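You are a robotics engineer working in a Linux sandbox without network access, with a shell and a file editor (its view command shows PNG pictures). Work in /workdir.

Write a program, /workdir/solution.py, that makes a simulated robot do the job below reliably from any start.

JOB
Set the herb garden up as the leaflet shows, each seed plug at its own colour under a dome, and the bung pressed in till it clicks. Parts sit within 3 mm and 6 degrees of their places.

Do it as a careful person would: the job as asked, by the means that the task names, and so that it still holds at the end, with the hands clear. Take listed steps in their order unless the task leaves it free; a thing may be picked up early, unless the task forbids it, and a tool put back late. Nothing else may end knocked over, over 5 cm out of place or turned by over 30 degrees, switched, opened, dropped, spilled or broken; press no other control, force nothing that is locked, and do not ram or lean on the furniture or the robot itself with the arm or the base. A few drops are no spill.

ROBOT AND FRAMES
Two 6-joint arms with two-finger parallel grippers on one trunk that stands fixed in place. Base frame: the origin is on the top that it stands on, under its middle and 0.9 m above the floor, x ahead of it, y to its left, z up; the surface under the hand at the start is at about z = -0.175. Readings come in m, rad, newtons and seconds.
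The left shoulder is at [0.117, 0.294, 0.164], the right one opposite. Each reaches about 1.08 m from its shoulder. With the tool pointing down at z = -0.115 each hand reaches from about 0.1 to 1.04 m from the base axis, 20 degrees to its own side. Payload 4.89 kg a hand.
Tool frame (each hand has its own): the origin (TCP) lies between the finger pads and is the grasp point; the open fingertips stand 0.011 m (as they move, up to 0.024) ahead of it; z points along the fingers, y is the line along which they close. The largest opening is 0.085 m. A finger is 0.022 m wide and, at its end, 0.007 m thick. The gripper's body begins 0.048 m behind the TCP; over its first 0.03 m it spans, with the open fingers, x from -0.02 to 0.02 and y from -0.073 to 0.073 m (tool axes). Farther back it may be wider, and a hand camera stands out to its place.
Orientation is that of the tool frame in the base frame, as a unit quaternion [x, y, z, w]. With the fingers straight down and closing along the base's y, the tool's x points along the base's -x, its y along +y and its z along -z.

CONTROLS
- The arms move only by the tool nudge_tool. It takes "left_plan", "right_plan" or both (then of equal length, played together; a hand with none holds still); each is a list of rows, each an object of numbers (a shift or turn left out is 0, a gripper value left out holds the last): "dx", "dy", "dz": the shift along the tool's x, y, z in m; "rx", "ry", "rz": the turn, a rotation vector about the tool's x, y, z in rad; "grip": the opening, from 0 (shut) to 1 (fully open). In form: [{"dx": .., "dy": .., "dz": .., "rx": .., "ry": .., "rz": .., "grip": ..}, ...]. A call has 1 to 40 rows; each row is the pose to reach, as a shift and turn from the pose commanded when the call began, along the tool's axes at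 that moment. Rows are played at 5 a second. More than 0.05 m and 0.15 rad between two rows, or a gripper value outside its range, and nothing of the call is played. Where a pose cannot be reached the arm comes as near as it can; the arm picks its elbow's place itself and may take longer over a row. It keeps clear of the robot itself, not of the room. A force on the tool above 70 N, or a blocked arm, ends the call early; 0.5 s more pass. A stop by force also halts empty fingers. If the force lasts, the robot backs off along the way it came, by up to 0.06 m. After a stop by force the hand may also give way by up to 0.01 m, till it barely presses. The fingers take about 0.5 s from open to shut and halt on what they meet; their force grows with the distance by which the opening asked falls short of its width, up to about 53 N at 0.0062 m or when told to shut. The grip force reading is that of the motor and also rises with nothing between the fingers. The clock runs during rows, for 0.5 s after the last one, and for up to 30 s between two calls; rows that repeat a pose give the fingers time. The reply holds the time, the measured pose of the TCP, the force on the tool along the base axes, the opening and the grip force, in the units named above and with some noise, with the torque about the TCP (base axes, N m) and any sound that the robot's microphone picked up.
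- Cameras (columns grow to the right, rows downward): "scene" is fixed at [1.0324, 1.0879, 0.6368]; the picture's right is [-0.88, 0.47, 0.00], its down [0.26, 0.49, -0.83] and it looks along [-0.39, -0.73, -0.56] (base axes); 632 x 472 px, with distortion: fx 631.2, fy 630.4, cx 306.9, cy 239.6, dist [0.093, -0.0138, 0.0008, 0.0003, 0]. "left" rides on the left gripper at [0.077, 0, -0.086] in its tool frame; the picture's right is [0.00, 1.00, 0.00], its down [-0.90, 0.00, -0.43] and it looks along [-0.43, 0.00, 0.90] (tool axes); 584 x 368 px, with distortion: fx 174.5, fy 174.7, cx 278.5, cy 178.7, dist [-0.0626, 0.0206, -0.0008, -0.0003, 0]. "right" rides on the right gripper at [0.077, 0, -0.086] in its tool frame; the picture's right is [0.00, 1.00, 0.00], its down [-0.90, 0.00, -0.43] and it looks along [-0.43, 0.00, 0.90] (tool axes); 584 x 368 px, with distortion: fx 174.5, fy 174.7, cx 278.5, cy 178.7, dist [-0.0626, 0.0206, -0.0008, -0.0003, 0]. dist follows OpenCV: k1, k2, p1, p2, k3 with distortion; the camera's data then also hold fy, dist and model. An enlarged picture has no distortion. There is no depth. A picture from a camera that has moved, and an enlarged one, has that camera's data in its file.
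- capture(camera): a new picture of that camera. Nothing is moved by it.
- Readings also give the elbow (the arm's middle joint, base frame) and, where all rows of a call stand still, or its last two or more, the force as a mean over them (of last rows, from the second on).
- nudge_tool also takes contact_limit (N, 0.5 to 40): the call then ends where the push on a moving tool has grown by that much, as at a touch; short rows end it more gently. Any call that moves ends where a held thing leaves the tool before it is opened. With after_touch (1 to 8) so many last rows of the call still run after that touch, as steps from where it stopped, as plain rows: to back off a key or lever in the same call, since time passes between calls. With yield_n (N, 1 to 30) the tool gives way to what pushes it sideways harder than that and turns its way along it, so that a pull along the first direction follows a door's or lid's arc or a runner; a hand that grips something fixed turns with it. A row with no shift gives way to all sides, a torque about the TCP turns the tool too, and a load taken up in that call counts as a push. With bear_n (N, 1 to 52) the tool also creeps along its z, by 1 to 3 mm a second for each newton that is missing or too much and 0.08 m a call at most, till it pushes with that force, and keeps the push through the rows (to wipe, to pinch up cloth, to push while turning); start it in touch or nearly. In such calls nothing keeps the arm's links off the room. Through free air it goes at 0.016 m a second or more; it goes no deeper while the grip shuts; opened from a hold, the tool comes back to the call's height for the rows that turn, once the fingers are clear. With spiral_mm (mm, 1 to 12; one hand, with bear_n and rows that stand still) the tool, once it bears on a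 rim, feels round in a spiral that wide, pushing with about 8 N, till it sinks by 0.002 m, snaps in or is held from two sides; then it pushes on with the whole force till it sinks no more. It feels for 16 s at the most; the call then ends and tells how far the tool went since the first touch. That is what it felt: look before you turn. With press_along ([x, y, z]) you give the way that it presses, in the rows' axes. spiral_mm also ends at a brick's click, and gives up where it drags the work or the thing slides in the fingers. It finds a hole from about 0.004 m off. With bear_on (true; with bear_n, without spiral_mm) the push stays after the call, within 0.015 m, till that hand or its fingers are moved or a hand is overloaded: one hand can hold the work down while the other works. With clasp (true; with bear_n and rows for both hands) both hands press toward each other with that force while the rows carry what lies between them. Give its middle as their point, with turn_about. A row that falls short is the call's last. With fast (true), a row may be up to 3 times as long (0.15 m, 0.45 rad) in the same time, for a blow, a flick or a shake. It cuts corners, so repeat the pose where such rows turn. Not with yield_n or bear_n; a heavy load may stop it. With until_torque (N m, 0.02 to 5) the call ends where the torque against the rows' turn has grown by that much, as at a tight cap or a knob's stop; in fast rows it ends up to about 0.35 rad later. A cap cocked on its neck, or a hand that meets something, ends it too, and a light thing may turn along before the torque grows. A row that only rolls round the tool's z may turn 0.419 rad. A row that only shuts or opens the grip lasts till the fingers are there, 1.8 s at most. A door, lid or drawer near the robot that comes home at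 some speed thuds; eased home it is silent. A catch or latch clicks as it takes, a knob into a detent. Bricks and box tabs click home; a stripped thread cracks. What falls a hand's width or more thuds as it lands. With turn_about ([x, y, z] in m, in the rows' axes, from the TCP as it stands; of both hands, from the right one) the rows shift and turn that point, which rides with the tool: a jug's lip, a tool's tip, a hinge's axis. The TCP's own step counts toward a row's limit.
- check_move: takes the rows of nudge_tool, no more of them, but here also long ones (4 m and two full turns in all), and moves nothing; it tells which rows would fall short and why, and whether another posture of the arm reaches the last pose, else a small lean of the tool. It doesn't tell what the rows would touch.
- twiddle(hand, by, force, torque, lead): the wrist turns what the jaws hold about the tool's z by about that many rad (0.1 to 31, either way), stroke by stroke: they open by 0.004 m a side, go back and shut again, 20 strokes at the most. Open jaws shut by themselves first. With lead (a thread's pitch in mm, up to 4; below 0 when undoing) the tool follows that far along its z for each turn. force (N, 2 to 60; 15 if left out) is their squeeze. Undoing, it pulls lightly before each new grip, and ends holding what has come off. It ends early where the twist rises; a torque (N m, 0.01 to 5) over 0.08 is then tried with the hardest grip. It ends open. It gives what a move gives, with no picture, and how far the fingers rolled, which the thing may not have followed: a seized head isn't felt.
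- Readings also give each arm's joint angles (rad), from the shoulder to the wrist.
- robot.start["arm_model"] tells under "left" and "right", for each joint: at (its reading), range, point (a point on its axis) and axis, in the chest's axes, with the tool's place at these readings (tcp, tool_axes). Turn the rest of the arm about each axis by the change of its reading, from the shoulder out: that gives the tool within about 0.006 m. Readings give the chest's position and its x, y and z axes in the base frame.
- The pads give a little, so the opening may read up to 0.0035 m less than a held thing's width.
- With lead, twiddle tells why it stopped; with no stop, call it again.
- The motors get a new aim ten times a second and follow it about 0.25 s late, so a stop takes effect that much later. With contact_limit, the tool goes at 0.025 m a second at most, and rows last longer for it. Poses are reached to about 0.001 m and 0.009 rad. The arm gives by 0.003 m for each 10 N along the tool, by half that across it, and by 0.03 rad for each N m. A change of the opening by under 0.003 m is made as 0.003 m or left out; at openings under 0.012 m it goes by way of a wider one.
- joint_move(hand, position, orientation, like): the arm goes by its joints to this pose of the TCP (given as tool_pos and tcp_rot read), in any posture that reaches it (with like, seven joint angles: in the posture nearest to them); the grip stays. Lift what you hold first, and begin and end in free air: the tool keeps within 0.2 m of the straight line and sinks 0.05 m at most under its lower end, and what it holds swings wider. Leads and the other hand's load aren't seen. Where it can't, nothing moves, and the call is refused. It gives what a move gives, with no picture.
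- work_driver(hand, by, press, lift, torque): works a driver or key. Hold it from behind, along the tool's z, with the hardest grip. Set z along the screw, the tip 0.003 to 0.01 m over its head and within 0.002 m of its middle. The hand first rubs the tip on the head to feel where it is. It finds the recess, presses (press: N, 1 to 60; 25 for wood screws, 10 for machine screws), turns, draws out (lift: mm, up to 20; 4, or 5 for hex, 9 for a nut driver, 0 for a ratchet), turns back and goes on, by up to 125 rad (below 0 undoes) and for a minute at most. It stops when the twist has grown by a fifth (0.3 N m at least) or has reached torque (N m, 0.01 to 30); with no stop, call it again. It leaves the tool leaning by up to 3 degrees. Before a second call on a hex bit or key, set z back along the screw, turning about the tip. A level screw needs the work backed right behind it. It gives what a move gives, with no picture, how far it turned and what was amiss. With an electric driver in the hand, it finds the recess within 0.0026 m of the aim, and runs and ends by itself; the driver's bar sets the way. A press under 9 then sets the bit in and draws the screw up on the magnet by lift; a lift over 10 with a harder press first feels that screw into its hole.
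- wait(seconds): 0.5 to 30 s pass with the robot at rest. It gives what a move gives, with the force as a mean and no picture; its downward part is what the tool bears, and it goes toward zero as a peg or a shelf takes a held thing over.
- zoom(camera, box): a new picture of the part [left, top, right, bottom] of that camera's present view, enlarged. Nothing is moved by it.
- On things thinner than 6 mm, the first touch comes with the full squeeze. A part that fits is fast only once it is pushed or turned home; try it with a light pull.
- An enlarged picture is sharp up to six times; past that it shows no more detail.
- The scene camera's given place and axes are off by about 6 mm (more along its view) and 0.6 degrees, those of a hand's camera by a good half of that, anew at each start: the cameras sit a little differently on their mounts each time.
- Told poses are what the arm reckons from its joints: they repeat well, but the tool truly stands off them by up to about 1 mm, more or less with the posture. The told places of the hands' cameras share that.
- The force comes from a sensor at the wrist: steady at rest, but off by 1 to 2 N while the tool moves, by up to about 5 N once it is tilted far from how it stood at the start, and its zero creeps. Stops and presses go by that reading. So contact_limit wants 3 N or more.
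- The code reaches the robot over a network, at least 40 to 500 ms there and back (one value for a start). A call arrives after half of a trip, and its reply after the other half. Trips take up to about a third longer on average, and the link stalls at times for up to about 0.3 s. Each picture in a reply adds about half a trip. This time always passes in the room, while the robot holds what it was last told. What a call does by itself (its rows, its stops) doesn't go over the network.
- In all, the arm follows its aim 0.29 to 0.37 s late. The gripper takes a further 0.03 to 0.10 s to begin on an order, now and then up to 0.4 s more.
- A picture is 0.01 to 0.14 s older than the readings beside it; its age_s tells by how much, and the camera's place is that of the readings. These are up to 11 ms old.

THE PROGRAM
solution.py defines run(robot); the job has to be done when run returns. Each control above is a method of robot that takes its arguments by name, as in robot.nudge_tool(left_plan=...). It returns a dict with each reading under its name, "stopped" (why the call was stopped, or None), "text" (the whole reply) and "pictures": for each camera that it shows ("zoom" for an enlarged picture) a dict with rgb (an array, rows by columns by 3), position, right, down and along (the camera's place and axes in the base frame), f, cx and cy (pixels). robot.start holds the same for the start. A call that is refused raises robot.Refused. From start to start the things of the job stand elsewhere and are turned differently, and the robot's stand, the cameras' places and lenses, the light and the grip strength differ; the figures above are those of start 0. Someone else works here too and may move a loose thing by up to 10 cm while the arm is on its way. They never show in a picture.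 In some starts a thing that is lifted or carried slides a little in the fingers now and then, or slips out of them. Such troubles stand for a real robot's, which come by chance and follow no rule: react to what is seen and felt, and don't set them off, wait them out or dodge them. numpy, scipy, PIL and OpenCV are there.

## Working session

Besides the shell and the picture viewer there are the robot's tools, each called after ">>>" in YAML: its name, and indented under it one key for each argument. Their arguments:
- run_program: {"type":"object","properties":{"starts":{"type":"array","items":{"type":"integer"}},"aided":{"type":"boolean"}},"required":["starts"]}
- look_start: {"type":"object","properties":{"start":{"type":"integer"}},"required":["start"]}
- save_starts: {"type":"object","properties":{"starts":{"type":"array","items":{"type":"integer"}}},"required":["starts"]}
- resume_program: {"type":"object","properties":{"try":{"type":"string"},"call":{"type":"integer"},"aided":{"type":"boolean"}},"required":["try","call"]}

Start 0 reads:
t: 0.0
left_tool_pos: [0.4739, 0.4611, 0.1197]
left_tcp_rot: [0.0, 1.0, 0.0, 0.0]
left_wrist_force: [0.0, 0.0, 0.0]
left_wrist_torque: [0.0, 0.0, 0.0]
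left_opening: 0.0852
left_grip_force: 0.1
left_joint angles: [-0.428, -0.061, 0.0, 2.248, 2.187, 1.571, -0.428]
left_elbow: [0.0389, 0.4031, 0.588]
right_tool_pos: [0.6216, -0.0543, 0.1202]
right_tcp_rot: [0.0, 1.0, 0.0, 0.0]
right_wrist_force: [0.0, 0.0, 0.0]
right_wrist_torque: [0.0, 0.0, 0.0]
right_opening: 0.0852
right_grip_force: 0.1
right_joint angles: [0.375, 0.504, 0.0, 1.527, 2.032, 1.571, 0.375]
right_elbow: [0.2479, -0.3379, 0.5358]
chest position: [0.0001, -0.0, 0.1639]
chest axes: [[1.0, -0.0002, 0.0], [0.0002, 1.0, 0.0], [0.0, 0.0, 1.0]]
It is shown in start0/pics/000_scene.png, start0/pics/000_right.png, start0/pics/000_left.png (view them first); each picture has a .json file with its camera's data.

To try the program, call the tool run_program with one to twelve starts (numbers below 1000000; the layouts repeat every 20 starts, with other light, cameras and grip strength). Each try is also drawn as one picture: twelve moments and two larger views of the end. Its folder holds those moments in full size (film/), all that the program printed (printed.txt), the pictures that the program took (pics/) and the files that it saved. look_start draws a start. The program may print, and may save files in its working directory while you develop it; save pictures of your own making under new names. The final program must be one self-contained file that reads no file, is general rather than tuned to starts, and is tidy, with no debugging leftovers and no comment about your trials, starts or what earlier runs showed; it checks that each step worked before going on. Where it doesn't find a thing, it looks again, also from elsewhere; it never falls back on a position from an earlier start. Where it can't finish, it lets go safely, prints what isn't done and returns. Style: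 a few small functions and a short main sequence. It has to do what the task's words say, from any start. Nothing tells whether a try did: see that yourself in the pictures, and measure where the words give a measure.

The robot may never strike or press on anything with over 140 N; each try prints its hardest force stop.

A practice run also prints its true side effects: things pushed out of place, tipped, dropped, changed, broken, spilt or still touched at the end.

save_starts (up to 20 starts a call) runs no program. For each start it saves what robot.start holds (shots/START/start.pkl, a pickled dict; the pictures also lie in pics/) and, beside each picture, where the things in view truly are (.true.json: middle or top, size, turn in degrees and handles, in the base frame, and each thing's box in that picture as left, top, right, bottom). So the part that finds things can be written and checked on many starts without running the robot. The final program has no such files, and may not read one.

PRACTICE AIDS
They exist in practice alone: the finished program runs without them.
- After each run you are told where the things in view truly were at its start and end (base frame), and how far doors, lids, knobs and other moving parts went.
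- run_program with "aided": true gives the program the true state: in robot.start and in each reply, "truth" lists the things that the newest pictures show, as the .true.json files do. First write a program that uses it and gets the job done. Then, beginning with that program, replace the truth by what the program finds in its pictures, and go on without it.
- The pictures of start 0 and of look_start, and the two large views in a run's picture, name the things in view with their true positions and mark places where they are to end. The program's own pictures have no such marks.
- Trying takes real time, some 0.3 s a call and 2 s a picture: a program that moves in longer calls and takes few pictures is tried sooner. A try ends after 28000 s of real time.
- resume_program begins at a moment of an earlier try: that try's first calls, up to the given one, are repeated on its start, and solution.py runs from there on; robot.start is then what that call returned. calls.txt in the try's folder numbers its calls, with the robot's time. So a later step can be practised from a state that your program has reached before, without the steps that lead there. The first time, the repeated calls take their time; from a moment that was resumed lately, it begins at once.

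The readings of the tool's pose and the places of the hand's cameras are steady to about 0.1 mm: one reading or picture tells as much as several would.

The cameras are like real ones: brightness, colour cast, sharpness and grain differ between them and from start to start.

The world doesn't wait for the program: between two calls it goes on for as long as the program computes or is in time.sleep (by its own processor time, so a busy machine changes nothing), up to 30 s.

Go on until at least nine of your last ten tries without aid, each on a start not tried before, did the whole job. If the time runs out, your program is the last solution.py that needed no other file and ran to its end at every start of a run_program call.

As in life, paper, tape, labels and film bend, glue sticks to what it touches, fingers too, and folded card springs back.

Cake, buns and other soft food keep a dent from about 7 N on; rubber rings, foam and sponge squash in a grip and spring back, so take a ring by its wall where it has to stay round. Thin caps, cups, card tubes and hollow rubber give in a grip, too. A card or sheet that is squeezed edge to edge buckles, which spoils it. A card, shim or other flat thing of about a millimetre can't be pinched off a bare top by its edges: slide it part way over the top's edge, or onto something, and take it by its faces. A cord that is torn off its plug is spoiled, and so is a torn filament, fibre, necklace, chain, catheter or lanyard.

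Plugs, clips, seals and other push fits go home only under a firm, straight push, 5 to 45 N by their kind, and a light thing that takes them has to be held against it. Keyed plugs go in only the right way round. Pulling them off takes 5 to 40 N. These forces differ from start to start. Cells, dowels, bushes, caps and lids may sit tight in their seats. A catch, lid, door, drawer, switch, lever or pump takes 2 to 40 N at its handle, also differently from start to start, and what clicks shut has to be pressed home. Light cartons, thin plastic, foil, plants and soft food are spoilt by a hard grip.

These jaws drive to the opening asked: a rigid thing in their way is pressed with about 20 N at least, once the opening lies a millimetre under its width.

```bash
cd /workdir; ls -laR . | head -50; cat start0/pics/*.json; nproc; free -g; python3 -c "import cv2, scipy, numpy; print(cv2.__version__, scipy.__version__, numpy.__version__)"
```

```text
.:
total 16
drwxr-xr-x  4 agent agent 4096 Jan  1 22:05 .
drwxr-xr-x 22 root  root  4096 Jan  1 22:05 ..
drwxr-xr-x  2 agent agent 4096 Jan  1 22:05 pics
drwxr-xr-x  3 agent agent 4096 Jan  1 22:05 start0

./pics:
total 8
drwxr-xr-x 2 agent agent 4096 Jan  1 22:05 .
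drwxr-xr-x 4 agent agent 4096 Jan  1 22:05 ..

./start0:
total 12
drwxr-xr-x 3 agent agent 4096 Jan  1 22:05 .
drwxr-xr-x 4 agent agent 4096 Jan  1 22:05 ..
drwxr-xr-x 2 agent agent 4096 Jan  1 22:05 pics

./start0/pics:
total 1104
drwxr-xr-x 2 agent agent   4096 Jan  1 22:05 .
drwxr-xr-x 3 agent agent   4096 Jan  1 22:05 ..
-rw-r--r-- 1 agent agent    277 Jan  1  1970 000_left.json
-rw-r--r-- 1 agent agent 338867 Jan  1  1970 000_left.png
-rw-r--r-- 1 agent agent    275 Jan  1  1970 000_right.json
-rw-r--r-- 1 agent agent 339646 Jan  1  1970 000_right.png
-rw-r--r-- 1 agent agent    275 Jan  1  1970 000_scene.json
-rw-r--r-- 1 agent agent 429163 Jan  1  1970 000_scene.png
{"position": [0.3965, 0.4608, 0.2063], "right": [-0.0005, 1.0, -0.0004], "down": [0.9027, 0.0006, 0.4302], "along": [0.4302, -0.0002, -0.9027], "f": 174.5, "cx": 278.5, "cy": 178.7, "fy": 174.7, "dist": [-0.0626, 0.0206, -0.0008, -0.0003, 0], "model": "radial", "age_s": 0.014}{"position": [0.5451, -0.0538, 0.2053], "right": [-0.001, 1.0, 0.0003], "down": [0.9022, 0.0008, 0.4311], "along": [0.4311, 0.0007, -0.9022], "f": 174.5, "cx": 278.5, "cy": 178.7, "fy": 174.7, "dist": [-0.0626, 0.0206, -0.0008, -0.0003, 0], "model": "radial", "age_s": 0.043}{"position": [1.0324, 1.0879, 0.6368], "right": [-0.8813, 0.4725, 0.0], "down": [0.2626, 0.4897, -0.8314], "along": [-0.3928, -0.7327, -0.5557], "f": 631.2, "cx": 306.9, "cy": 239.6, "fy": 630.4, "dist": [0.093, -0.0138, 0.0008, 0.0003, 0], "model": "radial", "age_s": 0.043}2
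               total        used        free      shared  buff/cache   available
Mem:               3           0           3           0           0           3
Swap:              0           0           0
4.12.0 1.16.1 2.3.5
```

View /workdir/start0/pics/000_scene.png

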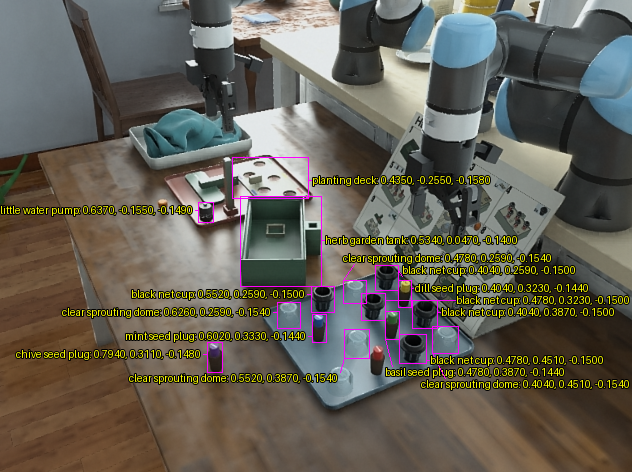

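View /workdir/start0/pics/000_right.png

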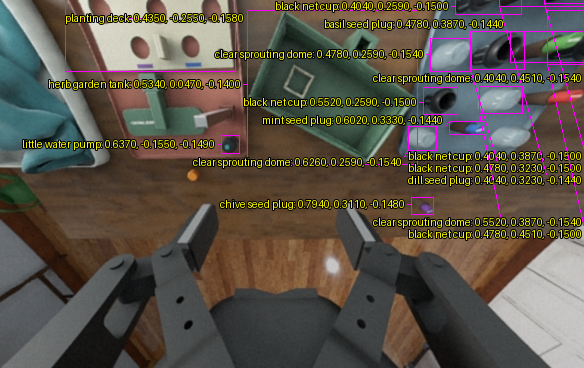

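View /workdir/start0/pics/000_left.png

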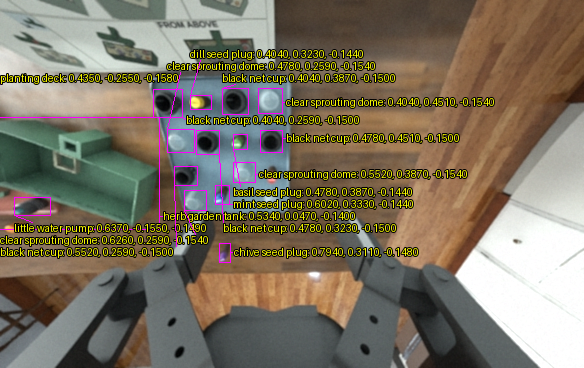

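>>> save_starts:
  starts: [0,1,2,3,4,5,6,7,8,9,10,11,12,13,14,15,16,17,18,19]

```text
shots/0: start.pkl, pics/000_scene.true.json, pics/000_right.true.json, pics/000_left.true.json
shots/1: start.pkl, pics/000_scene.true.json, pics/000_right.true.json, pics/000_left.true.json
shots/2: start.pkl, pics/000_scene.true.json, pics/000_right.true.json, pics/000_left.true.json
shots/3: start.pkl, pics/000_scene.true.json, pics/000_right.true.json, pics/000_left.true.json
shots/4: start.pkl, pics/000_scene.true.json, pics/000_right.true.json, pics/000_left.true.json
shots/5: start.pkl, pics/000_scene.true.json, pics/000_right.true.json, pics/000_left.true.json
shots/6: start.pkl, pics/000_scene.true.json, pics/000_right.true.json, pics/000_left.true.json
shots/7: start.pkl, pics/000_scene.true.json, pics/000_right.true.json, pics/000_left.true.json
shots/8: start.pkl, pics/000_scene.true.json, pics/000_right.true.json, pics/000_left.true.json
shots/9: start.pkl, pics/000_scene.true.json, pics/000_right.true.json, pics/000_left.true.json
shots/10: start.pkl, pics/000_scene.true.json, pics/000_right.true.json, pics/000_left.true.json
shots/11: start.pkl, pics/000_scene.true.json, pics/000_right.true.json, pics/000_left.true.json
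shots/12: start.pkl, pics/000_scene.true.json, pics/000_right.true.json, pics/000_left.true.json
shots/13: start.pkl, pics/000_scene.true.json, pics/000_right.true.json, pics/000_left.true.json
shots/14: start.pkl, pics/000_scene.true.json, pics/000_right.true.json, pics/000_left.true.json
shots/15: start.pkl, pics/000_scene.true.json, pics/000_right.true.json, pics/000_left.true.json
shots/16: start.pkl, pics/000_scene.true.json, pics/000_right.true.json, pics/000_left.true.json
shots/17: start.pkl, pics/000_scene.true.json, pics/000_right.true.json, pics/000_left.true.json
shots/18: start.pkl, pics/000_scene.true.json, pics/000_right.true.json, pics/000_left.true.json
shots/19: start.pkl, pics/000_scene.true.json, pics/000_right.true.json, pics/000_left.true.json
```

```bash
cd /workdir; ls shots/0 shots/0/pics; cat shots/0/pics/000_scene.true.json; echo; cat shots/0/pics/000_right.true.json; python3 -c "
import pickle
d=pickle.load(open('shots/0/start.pkl','rb'))
for k,v in d.items():
    if k=='pictures':
        for c,p in v.items(): print(c,{a:(b if a!='rgb' else b.shape) for a,b in p.items()})
    else: print(k,':',v)
"
```

```text
shots/0:
pics
start.pkl

shots/0/pics:
000_left.json
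000_left.png
000_left.true.json
000_right.json
000_right.png
000_right.true.json
000_scene.json
000_scene.png
000_scene.true.json
{"time_s": 0.0, "things": [{"name": "herb garden tank", "centre": [0.534, 0.047, -0.14], "size": [0.252, 0.166, 0.07], "yaw": 63.0, "tilt": 0, "foot_top_z": [-0.175, -0.105], "box": [240, 196, 321, 286]}, {"name": "little water pump", "centre": [0.637, -0.155, -0.149], "size": [0.032, 0.032, 0.043], "yaw": 90.0, "tilt": 0, "foot_top_z": [-0.171, -0.128], "box": [198, 202, 213, 222]}, {"name": "planting deck", "centre": [0.435, -0.255, -0.158], "size": [0.24, 0.12, 0.026], "yaw": 90.0, "tilt": 0, "foot_top_z": [-0.171, -0.145], "box": [232, 157, 308, 198]}, {"name": "black net cup", "centre": [0.404, 0.259, -0.15], "size": [0.045, 0.043, 0.042], "yaw": 90.0, "tilt": 0, "foot_top_z": [-0.171, -0.129], "box": [375, 265, 398, 290]}, {"name": "basil seed plug", "centre": [0.478, 0.387, -0.144], "size": [0.025, 0.025, 0.054], "yaw": 90.0, "tilt": 0, "foot_top_z": [-0.171, -0.117], "box": [385, 311, 399, 339]}, {"name": "clear sprouting dome", "centre": [0.404, 0.451, -0.154], "size": [0.046, 0.043, 0.034], "yaw": 90.0, "tilt": 0, "foot_top_z": [-0.171, -0.137], "box": [432, 326, 458, 353]}, {"name": "black net cup", "centre": [0.404, 0.387, -0.15], "size": [0.045, 0.043, 0.042], "yaw": 90.0, "tilt": 0, "foot_top_z": [-0.171, -0.129], "box": [412, 300, 437, 328]}, {"name": "chive seed plug", "centre": [0.794, 0.311, -0.148], "size": [0.025, 0.025, 0.054], "yaw": 115.0, "tilt": 0, "foot_top_z": [-0.175, -0.121], "box": [207, 342, 222, 372]}, {"name": "clear sprouting dome", "centre": [0.478, 0.259, -0.154], "size": [0.046, 0.043, 0.034], "yaw": 90.0, "tilt": 0, "foot_top_z": [-0.171, -0.137], "box": [343, 280, 366, 303]}, {"name": "black net cup", "centre":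 [0.478, 0.323, -0.15], "size": [0.045, 0.043, 0.042], "yaw": 90.0, "tilt": 0, "foot_top_z": [-0.171, -0.129], "box": [361, 293, 385, 320]}, {"name": "dill seed plug", "centre": [0.404, 0.323, -0.144], "size": [0.025, 0.025, 0.054], "yaw": 90.0, "tilt": 0, "foot_top_z": [-0.171, -0.117], "box": [398, 280, 411, 307]}, {"name": "clear sprouting dome", "centre": [0.552, 0.387, -0.154], "size": [0.046, 0.043, 0.034], "yaw": 90.0, "tilt": 0, "foot_top_z": [-0.171, -0.137], "box": [344, 329, 369, 358]}, {"name": "black net cup", "centre": [0.478, 0.451, -0.15], "size": [0.045, 0.043, 0.042], "yaw": 90.0, "tilt": 0, "foot_top_z": [-0.171, -0.129], "box": [399, 334, 426, 363]}, {"name": "mint seed plug", "centre": [0.602, 0.333, -0.144], "size": [0.025, 0.025, 0.054], "yaw": 104.0, "tilt": 0, "foot_top_z": [-0.171, -0.117], "box": [312, 314, 326, 342]}, {"name": "clear sprouting dome", "centre": [0.626, 0.259, -0.154], "size": [0.046, 0.043, 0.034], "yaw": 90.0, "tilt": 0, "foot_top_z": [-0.171, -0.137], "box": [277, 302, 300, 328]}, {"name": "black net cup", "centre": [0.552, 0.259, -0.15], "size": [0.045, 0.043, 0.042], "yaw": 90.0, "tilt": 0, "foot_top_z": [-0.171, -0.129], "box": [311, 286, 334, 312]}]}
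{"time_s": 0.0, "things": [{"name": "herb garden tank", "centre": [0.534, 0.047, -0.14], "size": [0.252, 0.166, 0.07], "yaw": 63.0, "tilt": 0, "foot_top_z": [-0.175, -0.105], "box": [247, 10, 417, 164]}, {"name": "little water pump", "centre": [0.637, -0.155, -0.149], "size": [0.032, 0.032, 0.043], "yaw": 90.0, "tilt": 0, "foot_top_z": [-0.171, -0.128], "box": [221, 135, 239, 153]}, {"name": "planting deck", "centre": [0.435, -0.255, -0.158], "size": [0.24, 0.12, 0.026], "yaw": 90.0, "tilt": 0, "foot_top_z": [-0.171, -0.145], "box": [65, -29, 235, 71]}, {"name": "black net cup", "centre": [0.404, 0.259, -0.15], "size": [0.045, 0.043, 0.042], "yaw": 90.0, "tilt": 0, "foot_top_z": [-0.171, -0.129], "box": [455, -44, 521, 14]}, {"name": "basil seed plug", "centre": [0.478, 0.387, -0.144], "size": [0.025, 0.025, 0.054], "yaw": 90.0, "tilt": 0, "foot_top_z": [-0.171, -0.117], "box": [510, 31, 585, 62]}, {"name": "clear sprouting dome", "centre": [0.404, 0.451, -0.154], "size": [0.046, 0.043, 0.034], "yaw": 90.0, "tilt": 0, "foot_top_z": [-0.171, -0.137], "box": [590, -87, 708, 4]}, {"name": "black net cup", "centre": [0.404, 0.387, -0.15], "size": [0.045, 0.043, 0.042], "yaw": 90.0, "tilt": 0, "foot_top_z": [-0.171, -0.129], "box": [544, -88, 681, 3]}, {"name": "chive seed plug", "centre": [0.794, 0.311, -0.148], "size": [0.025, 0.025, 0.054], "yaw": 115.0, "tilt": 0, "foot_top_z": [-0.175, -0.121], "box": [411, 197, 433, 214]}, {"name": "clear sprouting dome", "centre": [0.478, 0.259, -0.154], "size": [0.046, 0.043, 0.034], "yaw": 90.0, "tilt": 0, "foot_top_z": [-0.171, -0.137], "box": [430, 38, 471, 71]}, {"name": "black net cup", "centre": [0.478, 0.323, -0.15], "size": [0.045, 0.043, 0.042], "yaw": 90.0, "tilt": 0, "foot_top_z": [-0.171, -0.129], "box": [470, 31, 524, 69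]}, {"name": "dill seed plug", "centre": [0.404, 0.323, -0.144], "size": [0.025, 0.025, 0.054], "yaw": 90.0, "tilt": 0, "foot_top_z": [-0.171, -0.117], "box": [499, -55, 594, 6]}, {"name": "clear sprouting dome", "centre": [0.552, 0.387, -0.154], "size": [0.046, 0.043, 0.034], "yaw": 90.0, "tilt": 0, "foot_top_z": [-0.171, -0.137], "box": [479, 86, 522, 113]}, {"name": "black net cup", "centre": [0.478, 0.451, -0.15], "size": [0.045, 0.043, 0.042], "yaw": 90.0, "tilt": 0, "foot_top_z": [-0.171, -0.129], "box": [547, 10, 651, 64]}, {"name": "mint seed plug", "centre": [0.602, 0.333, -0.144], "size": [0.025, 0.025, 0.054], "yaw": 104.0, "tilt": 0, "foot_top_z": [-0.171, -0.117], "box": [449, 121, 485, 134]}, {"name": "clear sprouting dome", "centre": [0.626, 0.259, -0.154], "size": [0.046, 0.043, 0.034], "yaw": 90.0, "tilt": 0, "foot_top_z": [-0.171, -0.137], "box": [408, 126, 436, 150]}, {"name": "black net cup", "centre": [0.552, 0.259, -0.15], "size": [0.045, 0.043, 0.042], "yaw": 90.0, "tilt": 0, "foot_top_z": [-0.171, -0.129], "box": [423, 87, 457, 114]}]}stopped : None
text : t: 0.0
left_tool_pos: [0.4739, 0.4611, 0.1197]
left_tcp_rot: [0.0, 1.0, 0.0, 0.0]
left_wrist_force: [0.0, 0.0, 0.0]
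left_wrist_torque: [0.0, 0.0, 0.0]
left_opening: 0.0852
left_grip_force: 0.1
left_joint angles: [-0.428, -0.061, 0.0, 2.248, 2.187, 1.571, -0.428]
left_elbow: [0.0389, 0.4031, 0.588]
right_tool_pos: [0.6216, -0.0543, 0.1202]
right_tcp_rot: [0.0, 1.0, 0.0, 0.0]
right_wrist_force: [0.0, 0.0, 0.0]
right_wrist_torque: [0.0, 0.0, 0.0]
right_opening: 0.0852
right_grip_force: 0.1
right_joint angles: [0.375, 0.504, 0.0, 1.527, 2.032, 1.571, 0.375]
right_elbow: [0.2479, -0.3379, 0.5358]
chest position: [0.0001, -0.0, 0.1639]
chest axes: [[1.0, -0.0002, 0.0], [0.0002, 1.0, 0.0], [0.0, 0.0, 1.0]]
t : 0.0
left_tool_pos : [0.4739, 0.4611, 0.1197]
left_tcp_rot : [0.0, 1.0, 0.0, 0.0]
left_wrist_force : [0.0, 0.0, 0.0]
left_wrist_torque : [0.0, 0.0, 0.0]
left_opening : 0.0852
left_grip_force : 0.1
left_joint angles : [-0.428, -0.061, 0.0, 2.248, 2.187, 1.571, -0.428]
left_elbow : [0.0389, 0.4031, 0.588]
right_tool_pos : [0.6216, -0.0543, 0.1202]
right_tcp_rot : [0.0, 1.0, 0.0, 0.0]
right_wrist_force : [0.0, 0.0, 0.0]
right_wrist_torque : [0.0, 0.0, 0.0]
right_opening : 0.0852
right_grip_force : 0.1
right_joint angles : [0.375, 0.504, 0.0, 1.527, 2.032, 1.571, 0.375]
right_elbow : [0.2479, -0.3379, 0.5358]
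chest position : [0.0001, -0.0, 0.1639]
chest axes : [[1.0, -0.0002, 0.0], [0.0002, 1.0, 0.0], [0.0, 0.0, 1.0]]
scene {'position': array([1.0324, 1.0879, 0.6368]), 'right': array([-0.8813,  0.4725,  0.    ]), 'down': array([ 0.2626,  0.4897, -0.8314]), 'along': array([-0.3928, -0.7327, -0.5557]), 'f': 631.2, 'cx': 306.9, 'cy': 239.6, 'fy': 630.4, 'dist': array([ 0.093 , -0.0138,  0.0008,  0.0003,  0.    ]), 'model': 'radial', 'age_s': 0.043, 'rgb': (472, 632, 3)}
right {'position': array([ 0.5451, -0.0538,  0.2053]), 'right': array([-1.e-03,  1.e+00,  3.e-04]), 'down': array([9.022e-01, 8.000e-04, 4.311e-01]), 'along': array([ 4.311e-01,  7.000e-04, -9.022e-01]), 'f': 174.5, 'cx': 278.5, 'cy': 178.7, 'fy': 174.7, 'dist': array([-0.0626,  0.0206, -0.0008, -0.0003,  0.    ]), 'model': 'radial', 'age_s': 0.043, 'rgb': (368, 584, 3)}
left {'position': array([0.3965, 0.4608, 0.2063]), 'right': array([-5.e-04,  1.e+00, -4.e-04]), 'down': array([9.027e-01, 6.000e-04, 4.302e-01]), 'along': array([ 4.302e-01, -2.000e-04, -9.027e-01]), 'f': 174.5, 'cx': 278.5, 'cy': 178.7, 'fy': 174.7, 'dist': array([-0.0626,  0.0206, -0.0008, -0.0003,  0.    ]), 'model': 'radial', 'age_s': 0.014, 'rgb': (368, 584, 3)}
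arm_model : {'left': {'at': [-0.42708, -0.06109, 0.0, 2.24798, 2.18602, 1.57097, -0.42743], 'range': [[-2.96706, 2.96706], [-1.65806, 1.95477], [0.0, 0.0], [0.03491, 2.86234], [-1.15192, 4.76475], [-2.96706, 2.96706], [-3.05433, 3.05433]], 'point': [[0.06, 0.42, 0.0], [0.1172, 0.2944, 0.0], [0.1172, 0.2944, 0.0], [0.0393, 0.4029, 0.4242], [0.3305, 0.5354, 0.1977], [0.3831, 0.4198, 0.1977], [0.474, 0.4612, 0.0976]], 'axis': [[0.0, 0.0, -1.0], [-0.4142, 0.9102, 0.0], [0.0, 0.0, 0.0], [-0.4142, 0.9102, 0.0], [0.4142, -0.9102, 0.0], [0.9102, 0.4142, -0.0008], [0.0008, 0.0002, 1.0]], 'slides': [False, False, False, False, False, False, False], 'tcp': [0.4739, 0.4612, -0.0444], 'tool_axes': [[-1.0, 0.0005, 0.0008], [0.0005, 1.0, -0.0002], [-0.0008, -0.0002, -1.0]]}, 'right': {'at': [0.37612, 0.50405, 0.0, 1.52699, 2.03139, 1.5708, 0.37594], 'range': [[-2.96706, 2.96706], [-1.65806, 1.95477], [0.0, 0.0], [0.03491, 2.86234], [-1.15192, 4.76475], [-2.96706, 2.96706], [-3.05433, 3.05433]], 'point': [[0.06, -0.42, 0.0], [0.0093, -0.2916, 0.0], [0.0093, -0.2916, 0.0], [0.2483, -0.3381, 0.3722], [0.575, -0.2091, 0.1981], [0.5284, -0.091, 0.1981], [0.6214, -0.0543, 0.0981]], 'axis': [[0.0, 0.0, 1.0], [-0.3673, 0.9301, 0.0], [0.0, 0.0, 0.0], [-0.3673, 0.9301, 0.0], [0.3673, -0.9301, 0.0], [-0.9301, -0.3673, -0.0003], [0.0003, 0.0001, -1.0]], 'slides': [False, False, False, False, False, False, False], 'tcp': [0.6215, -0.0543, -0.0439], 'tool_axes': [[-1.0, -0.0001, -0.0003], [-0.0001, 1.0, 0.0001], [0.0003, 0.0001, -1.0]]}}
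```

```bash
cd /workdir; mkdir -p v; python3 -c "
import cv2,numpy as np
for g in range(4):
    ims=[cv2.imread(f'shots/{i}/pics/000_scene.png') for i in range(g*6,min(20,g*6+6))]
    ims=[cv2.resize(i,(632,472)) for i in ims]
    while len(ims)<6: ims.append(np.zeros_like(ims[0]))
    cv2.imwrite(f'v/sc{g}.png',np.vstack([np.hstack(ims[:3]),np.hstack(ims[3:])]))
"
```

```text
(no output)
```

View /workdir/v/sc0.png

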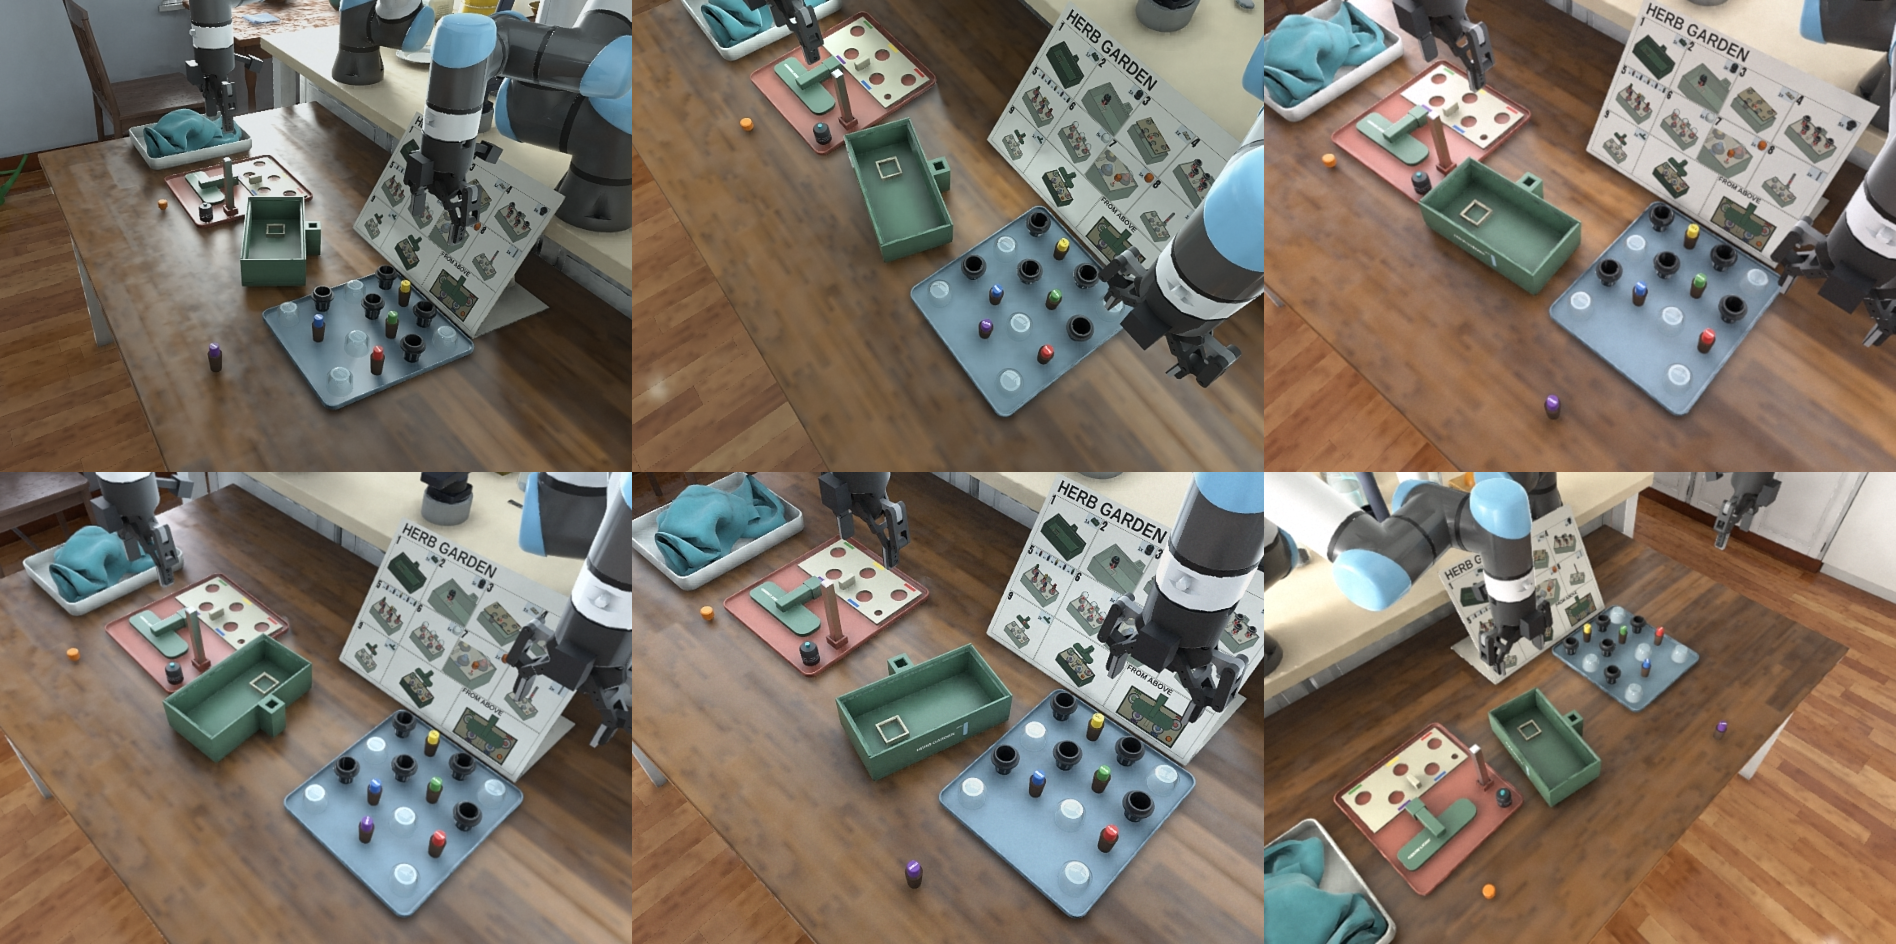

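View /workdir/v/sc1.png

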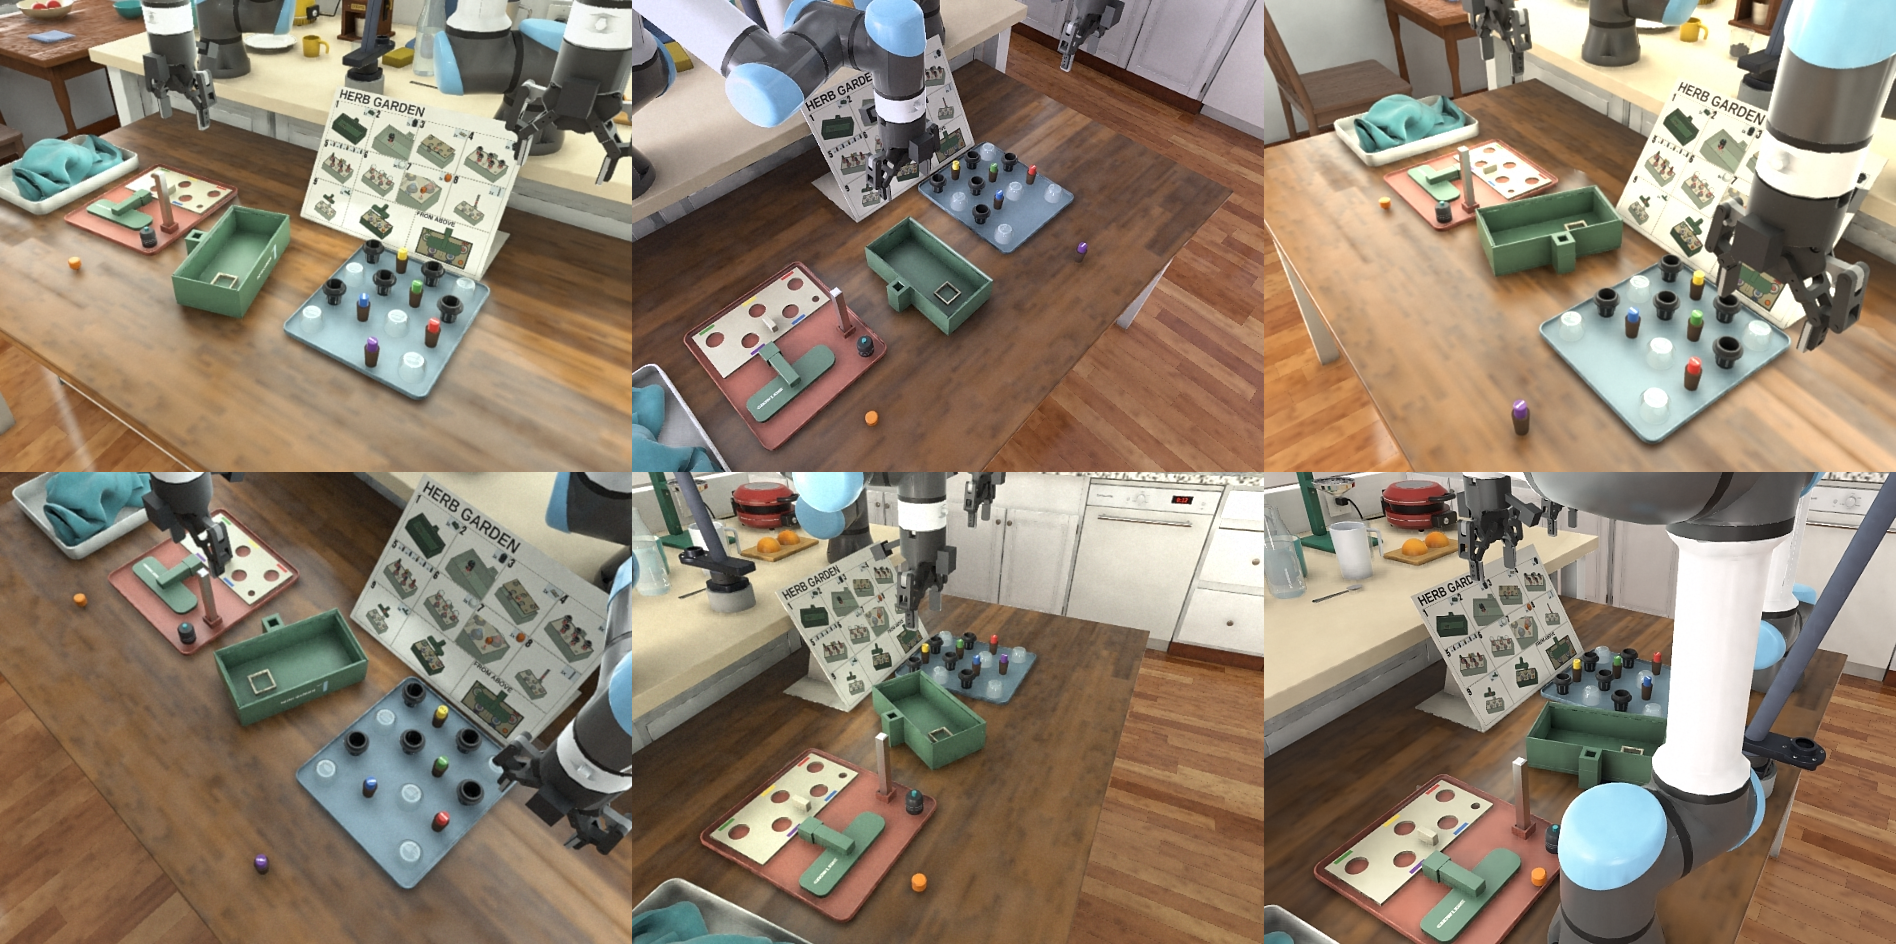

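View /workdir/v/sc2.png

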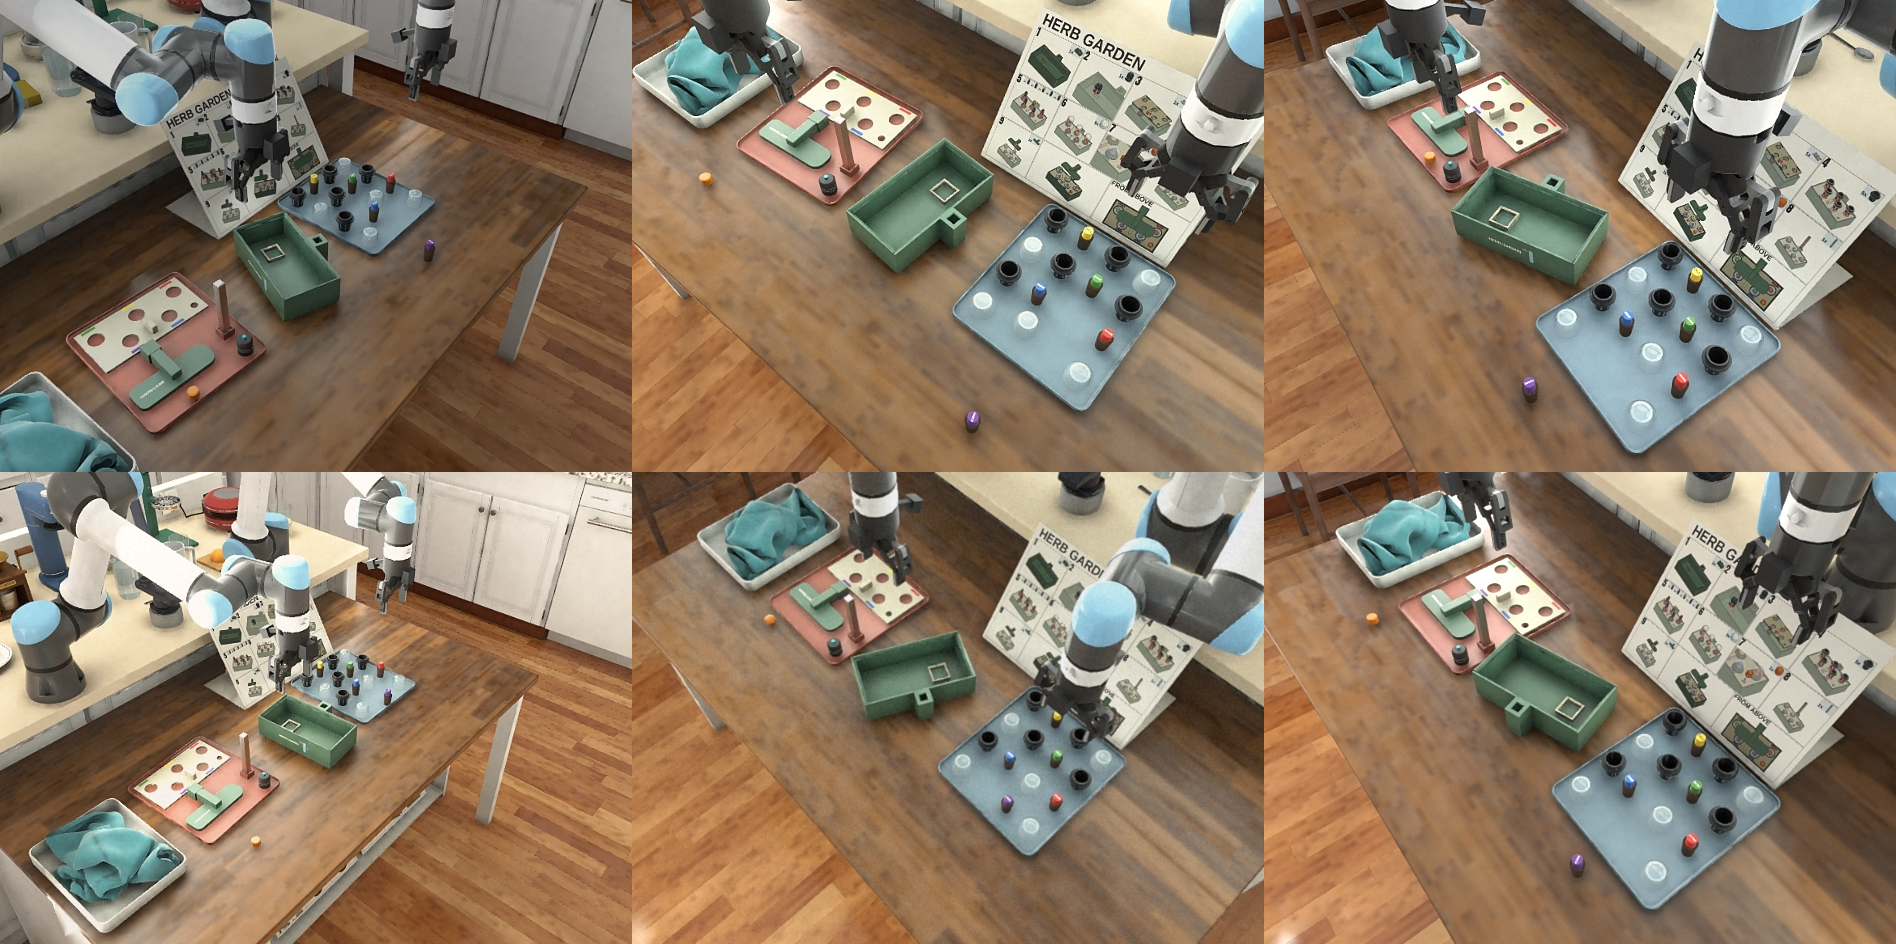

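```bash
cd /workdir; python3 -c "
import json,pickle
for i in range(20):
    T={}
    for c in ['scene','left','right']:
        for t in json.load(open(f'shots/{i}/pics/000_{c}.true.json'))['things']:
            T[(t['name'],tuple(t['centre']))]=t
    d=pickle.load(open(f'shots/{i}/start.pkl','rb'))
    print('==',i,d['left_tool_pos'],d['right_tool_pos'],d['pictures']['scene']['position'],d['pictures']['left']['f'],d['pictures']['right']['f'],d['pictures']['left']['rgb'].shape, d['pictures']['scene']['rgb'].shape)
    s=''
    for (n,c),t in sorted(T.items()):
        if 'cup' in n or 'dome' in n: s+=f' {n.split()[-1]}{c[:2]}'.replace(' ',',').replace(',,',',');continue
        if n[:4] in('basi','dill'): continue
        print('  ',n,c,t['yaw'],end=';')
    print()
    if i<3 or i==13:print(s)
"
```

```text
== 0 [0.4739, 0.4611, 0.1197] [0.6216, -0.0543, 0.1202] [1.0324 1.0879 0.6368] 174.5 174.5 (368, 584, 3) (472, 632, 3)
   chive seed plug (0.794, 0.311, -0.148) 115.0;   herb garden tank (0.534, 0.047, -0.14) 63.0;   little water pump (0.637, -0.155, -0.149) 90.0;   mint seed plug (0.602, 0.333, -0.144) 104.0;   planting deck (0.435, -0.255, -0.158) 90.0;
,cup(0.404,0.259),cup(0.404,0.387),cup(0.478,0.323),cup(0.478,0.451),cup(0.552,0.259),dome(0.404,0.451),dome(0.478,0.259),dome(0.552,0.387),dome(0.626,0.259)
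== 1 [0.545, 0.433, 0.164] [0.6277, -0.1975, 0.1488] [0.8429 0.4676 0.778 ] 174.5 174.5 (368, 584, 3) (472, 632, 3)
   chive seed plug (0.604, 0.26, -0.144) 124.0;   herb garden tank (0.553, -0.049, -0.14) 73.0;   little water pump (0.615, -0.258, -0.149) 94.0;   mint seed plug (0.552, 0.223, -0.144) 90.0;   planting deck (0.42, -0.371, -0.158) 94.0;
,cup(0.404,0.159),cup(0.404,0.287),cup(0.478,0.223),cup(0.478,0.351),cup(0.552,0.159),dome(0.404,0.351),dome(0.478,0.159),dome(0.552,0.287),dome(0.626,0.159)
== 2 [0.5877, 0.5128, 0.1559] [0.5955, -0.0461, 0.1737] [0.9971 0.5166 0.7385] 174.5 174.5 (368, 584, 3) (472, 632, 3)
   chive seed plug (0.784, 0.289, -0.148) 100.0;   herb garden tank (0.583, 0.003, -0.14) 94.0;   little water pump (0.622, -0.181, -0.149) 91.0;   mint seed plug (0.552, 0.273, -0.144) 90.0;   planting deck (0.422, -0.285, -0.158) 91.0;
,cup(0.404,0.209),cup(0.404,0.337),cup(0.478,0.273),cup(0.478,0.401),cup(0.552,0.209),dome(0.404,0.401),dome(0.478,0.209),dome(0.552,0.337),dome(0.626,0.209)
== 3 [0.49, 0.5115, 0.1608] [0.6461, -0.0971, 0.1265] [0.9871 0.6364 0.6511] 174.5 174.5 (368, 584, 3) (472, 632, 3)
   chive seed plug (0.613, 0.361, -0.144) 29.0;   herb garden tank (0.574, 0.021, -0.14) 4.0;   little water pump (0.628, -0.142, -0.149) 88.0;   mint seed plug (0.552, 0.323, -0.144) 90.0;   planting deck (0.424, -0.236, -0.158) 88.0;
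== 4 [0.5294, 0.4202, 0.1441] [0.5614, -0.0142, 0.1205] [1.0102 0.566  0.6829] 174.5 174.5 (368, 584, 3) (472, 632, 3)
   chive seed plug (0.782, 0.292, -0.148) -6.0;   herb garden tank (0.569, 0.087, -0.14) 163.0;   little water pump (0.621, -0.141, -0.149) 90.0;   mint seed plug (0.552, 0.323, -0.144) 90.0;   planting deck (0.419, -0.241, -0.158) 90.0;
== 5 [0.6398, 0.4641, 0.1667] [0.5549, -0.0782, 0.1315] [ 1.0333 -0.4335  0.7333] 174.5 174.5 (368, 584, 3) (472, 632, 3)
   chive seed plug (0.846, 0.254, -0.148) 43.0;   herb garden tank (0.588, -0.048, -0.14) -10.0;   little water pump (0.618, -0.21, -0.149) 93.0;   mint seed plug (0.601, 0.285, -0.144) -51.0;   planting deck (0.421, -0.32, -0.158) 93.0;
== 6 [0.5119, 0.5591, 0.1827] [0.558, -0.0641, 0.1205] [1.1969 0.6433 0.5106] 174.5 174.5 (368, 584, 3) (472, 632, 3)
   chive seed plug (0.646, 0.388, -0.144) -99.0;   herb garden tank (0.584, 0.032, -0.14) -165.0;   little water pump (0.617, -0.164, -0.149) 94.0;   mint seed plug (0.563, 0.326, -0.144) -151.0;   planting deck (0.422, -0.277, -0.158) 94.0;
== 7 [0.5666, 0.411, 0.1623] [0.5556, -0.0754, 0.1207] [ 1.035  -0.4761  0.7147] 174.5 174.5 (368, 584, 3) (472, 632, 3)
   chive seed plug (0.786, 0.233, -0.148) -89.0;   herb garden tank (0.591, -0.074, -0.14) -179.0;   little water pump (0.626, -0.259, -0.149) 91.0;   mint seed plug (0.552, 0.223, -0.144) 90.0;   planting deck (0.425, -0.362, -0.158) 91.0;
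== 8 [0.6303, 0.4748, 0.1208] [0.5435, -0.1392, 0.1733] [1.0207 0.6879 0.5094] 174.5 174.5 (368, 584, 3) (472, 632, 3)
   chive seed plug (0.788, 0.261, -0.148) 10.0;   herb garden tank (0.518, -0.046, -0.14) -17.0;   little water pump (0.64, -0.255, -0.149) 91.0;   mint seed plug (0.552, 0.223, -0.144) 90.0;   planting deck (0.44, -0.359, -0.158) 91.0;
== 9 [0.5632, 0.5398, 0.12] [0.6154, -0.043, 0.1323] [0.9293 0.528  0.7911] 174.5 174.5 (368, 584, 3) (472, 632, 3)
   chive seed plug (0.811, 0.306, -0.148) 131.0;   herb garden tank (0.525, 0.048, -0.14) 162.0;   little water pump (0.623, -0.136, -0.149) 90.0;   mint seed plug (0.594, 0.332, -0.144) -36.0;   planting deck (0.422, -0.237, -0.158) 90.0;
== 10 [0.4793, 0.3756, 0.1703] [0.5554, -0.0776, 0.1199] [ 0.918  -0.788   0.4748] 174.5 174.5 (368, 584, 3) (472, 632, 3)
   chive seed plug (0.613, 0.261, -0.144) 5.0;   herb garden tank (0.528, -0.051, -0.14) 149.0;   little water pump (0.628, -0.264, -0.149) 86.0;   mint seed plug (0.552, 0.223, -0.144) 90.0;   planting deck (0.418, -0.348, -0.158) 86.0;
== 11 [0.468, 0.0801, 0.3431] [0.5757, -0.3256, 0.311] [-0.1366  0.8348  0.6566] 174.5 174.5 (368, 584, 3) (472, 632, 3)
   herb garden tank (0.253, 0.08, 0.035) 15.0;   little water pump (0.206, 0.308, 0.026) -92.0;   mint seed plug (0.27, -0.181, 0.031) -34.0;   planting deck (0.412, 0.4, 0.017) -92.0;   thyme seed plug (0.298, -0.301, 0.031) -90.0;
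== 12 [0.5894, 0.4412, 0.1198] [0.5562, -0.0738, 0.1195] [ 1.2321 -0.7397  0.8155] 174.5 174.5 (368, 584, 3) (472, 632, 3)
   chive seed plug (0.762, 0.248, -0.148) -12.0;   herb garden tank (0.552, 0.016, -0.14) -21.0;   little water pump (0.629, -0.212, -0.149) 85.0;   mint seed plug (0.587, 0.279, -0.144) 75.0;   planting deck (0.419, -0.293, -0.158) 85.0;
== 13 [0.48, 0.4259, 0.1252] [0.6868, -0.1079, 0.1695] [1.0077 0.4917 0.7288] 174.5 174.5 (368, 584, 3) (472, 632, 3)
   chive seed plug (0.793, 0.369, -0.148) -161.0;   herb garden tank (0.54, 0.062, -0.14) -5.0;   little water pump (0.615, -0.133, -0.149) 94.0;   mint seed plug (0.552, 0.323, -0.144) 90.0;   planting deck (0.421, -0.248, -0.158) 94.0;
,cup(0.404,0.259),cup(0.404,0.387),cup(0.478,0.323),cup(0.478,0.451),cup(0.552,0.259),dome(0.404,0.451),dome(0.478,0.259),dome(0.606,0.338),dome(0.626,0.259)
== 14 [0.5326, 0.3001, 0.1839] [0.6479, -0.1582, 0.1202] [0.894  0.5618 0.6602] 174.5 174.5 (368, 584, 3) (472, 632, 3)
   chive seed plug (0.74, 0.227, -0.148) -11.0;   herb garden tank (0.552, -0.05, -0.14) 117.0;   little water pump (0.618, -0.258, -0.149) 93.0;   mint seed plug (0.552, 0.223, -0.144) 90.0;   planting deck (0.422, -0.368, -0.158) 93.0;
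== 15 [0.5908, 0.3776, 0.12] [0.6688, -0.1279, 0.1597] [ 1.5076 -1.0041  1.0406] 174.5 174.5 (368, 584, 3) (472, 632, 3)
   chive seed plug (0.657, 0.297, -0.144) -67.0;   herb garden tank (0.577, 0.033, -0.14) 5.0;   little water pump (0.62, -0.2, -0.149) 94.0;   mint seed plug (0.552, 0.273, -0.144) 90.0;   planting deck (0.426, -0.314, -0.158) 94.0;
== 16 [0.5326, 0.4067, 0.1204] [0.5595, -0.0393, 0.1583] [1.0542 0.6594 1.0523] 174.5 174.5 (368, 584, 3) (472, 632, 3)
   chive seed plug (0.626, 0.387, -0.144) 90.0;   herb garden tank (0.565, 0.043, -0.14) -26.0;   little water pump (0.635, -0.165, -0.149) 89.0;   mint seed plug (0.552, 0.323, -0.144) 90.0;   planting deck (0.431, -0.262, -0.158) 89.0;
== 17 [0.3514, 0.4373, 0.1544] [0.5606, 0.009, 0.1513] [0.9087 0.7145 0.6929] 174.5 174.5 (368, 584, 3) (472, 632, 3)
   chive seed plug (0.717, 0.468, -0.148) -153.0;   herb garden tank (0.571, 0.154, -0.14) -72.0;   little water pump (0.637, -0.044, -0.149) 90.0;   mint seed plug (0.56, 0.411, -0.144) -93.0;   planting deck (0.435, -0.146, -0.158) 90.0;
== 18 [0.5256, 0.3541, 0.1199] [0.6584, -0.1628, 0.12] [0.9599 0.6211 0.5442] 174.5 174.5 (368, 584, 3) (472, 632, 3)
   chive seed plug (0.722, 0.2, -0.148) -158.0;   herb garden tank (0.545, -0.057, -0.14) 154.0;   little water pump (0.62, -0.256, -0.149) 88.0;   mint seed plug (0.552, 0.223, -0.144) 90.0;   planting deck (0.414, -0.348, -0.158) 88.0;
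== 19 [0.6247, 0.4996, 0.1414] [0.5565, -0.0722, 0.1866] [ 1.2517 -0.8077  0.6812] 174.5 174.5 (368, 584, 3) (472, 632, 3)
   chive seed plug (0.649, 0.345, -0.144) 176.0;   herb garden tank (0.569, 0.047, -0.14) -86.0;   little water pump (0.616, -0.157, -0.149) 91.0;   mint seed plug (0.552, 0.323, -0.144) 90.0;   planting deck (0.416, -0.261, -0.158) 91.0;
```

>>> look_start:
  start: 11

```text
t: 0.0
left_tool_pos: [0.468, 0.0801, 0.3431]
left_tcp_rot: [-0.001, 1.0, -0.001, 0.001]
left_wrist_force: [0.0, 0.0, 0.0]
left_wrist_torque: [0.0, 0.0, 0.0]
left_opening: 0.0852
left_grip_force: 0.2
left_joint angles: [0.44, 0.051, 0.0, 1.529, 1.581, 1.571, 0.44]
left_elbow: [0.076, 0.4039, 0.5881]
right_tool_pos: [0.5757, -0.3256, 0.311]
right_tcp_rot: [0.0, 1.0, 0.0, 0.0]
right_wrist_force: [0.0, 0.0, 0.0]
right_wrist_torque: [0.0, 0.0, 0.0]
right_opening: 0.0852
right_grip_force: 0.0
right_joint angles: [-0.079, 0.038, 0.0, 1.623, 1.662, 1.571, -0.079]
right_elbow: [0.0771, -0.4139, 0.5891]
chest position: [0.0001, 0.0001, 0.164]
chest axes: [[1.0, 0.0004, 0.0], [-0.0004, 1.0, 0.0], [0.0, 0.0, 1.0]]
pictures: runs/002_start11/pics/000_scene.png, runs/002_start11/pics/000_right.png, runs/002_start11/pics/000_left.png
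```

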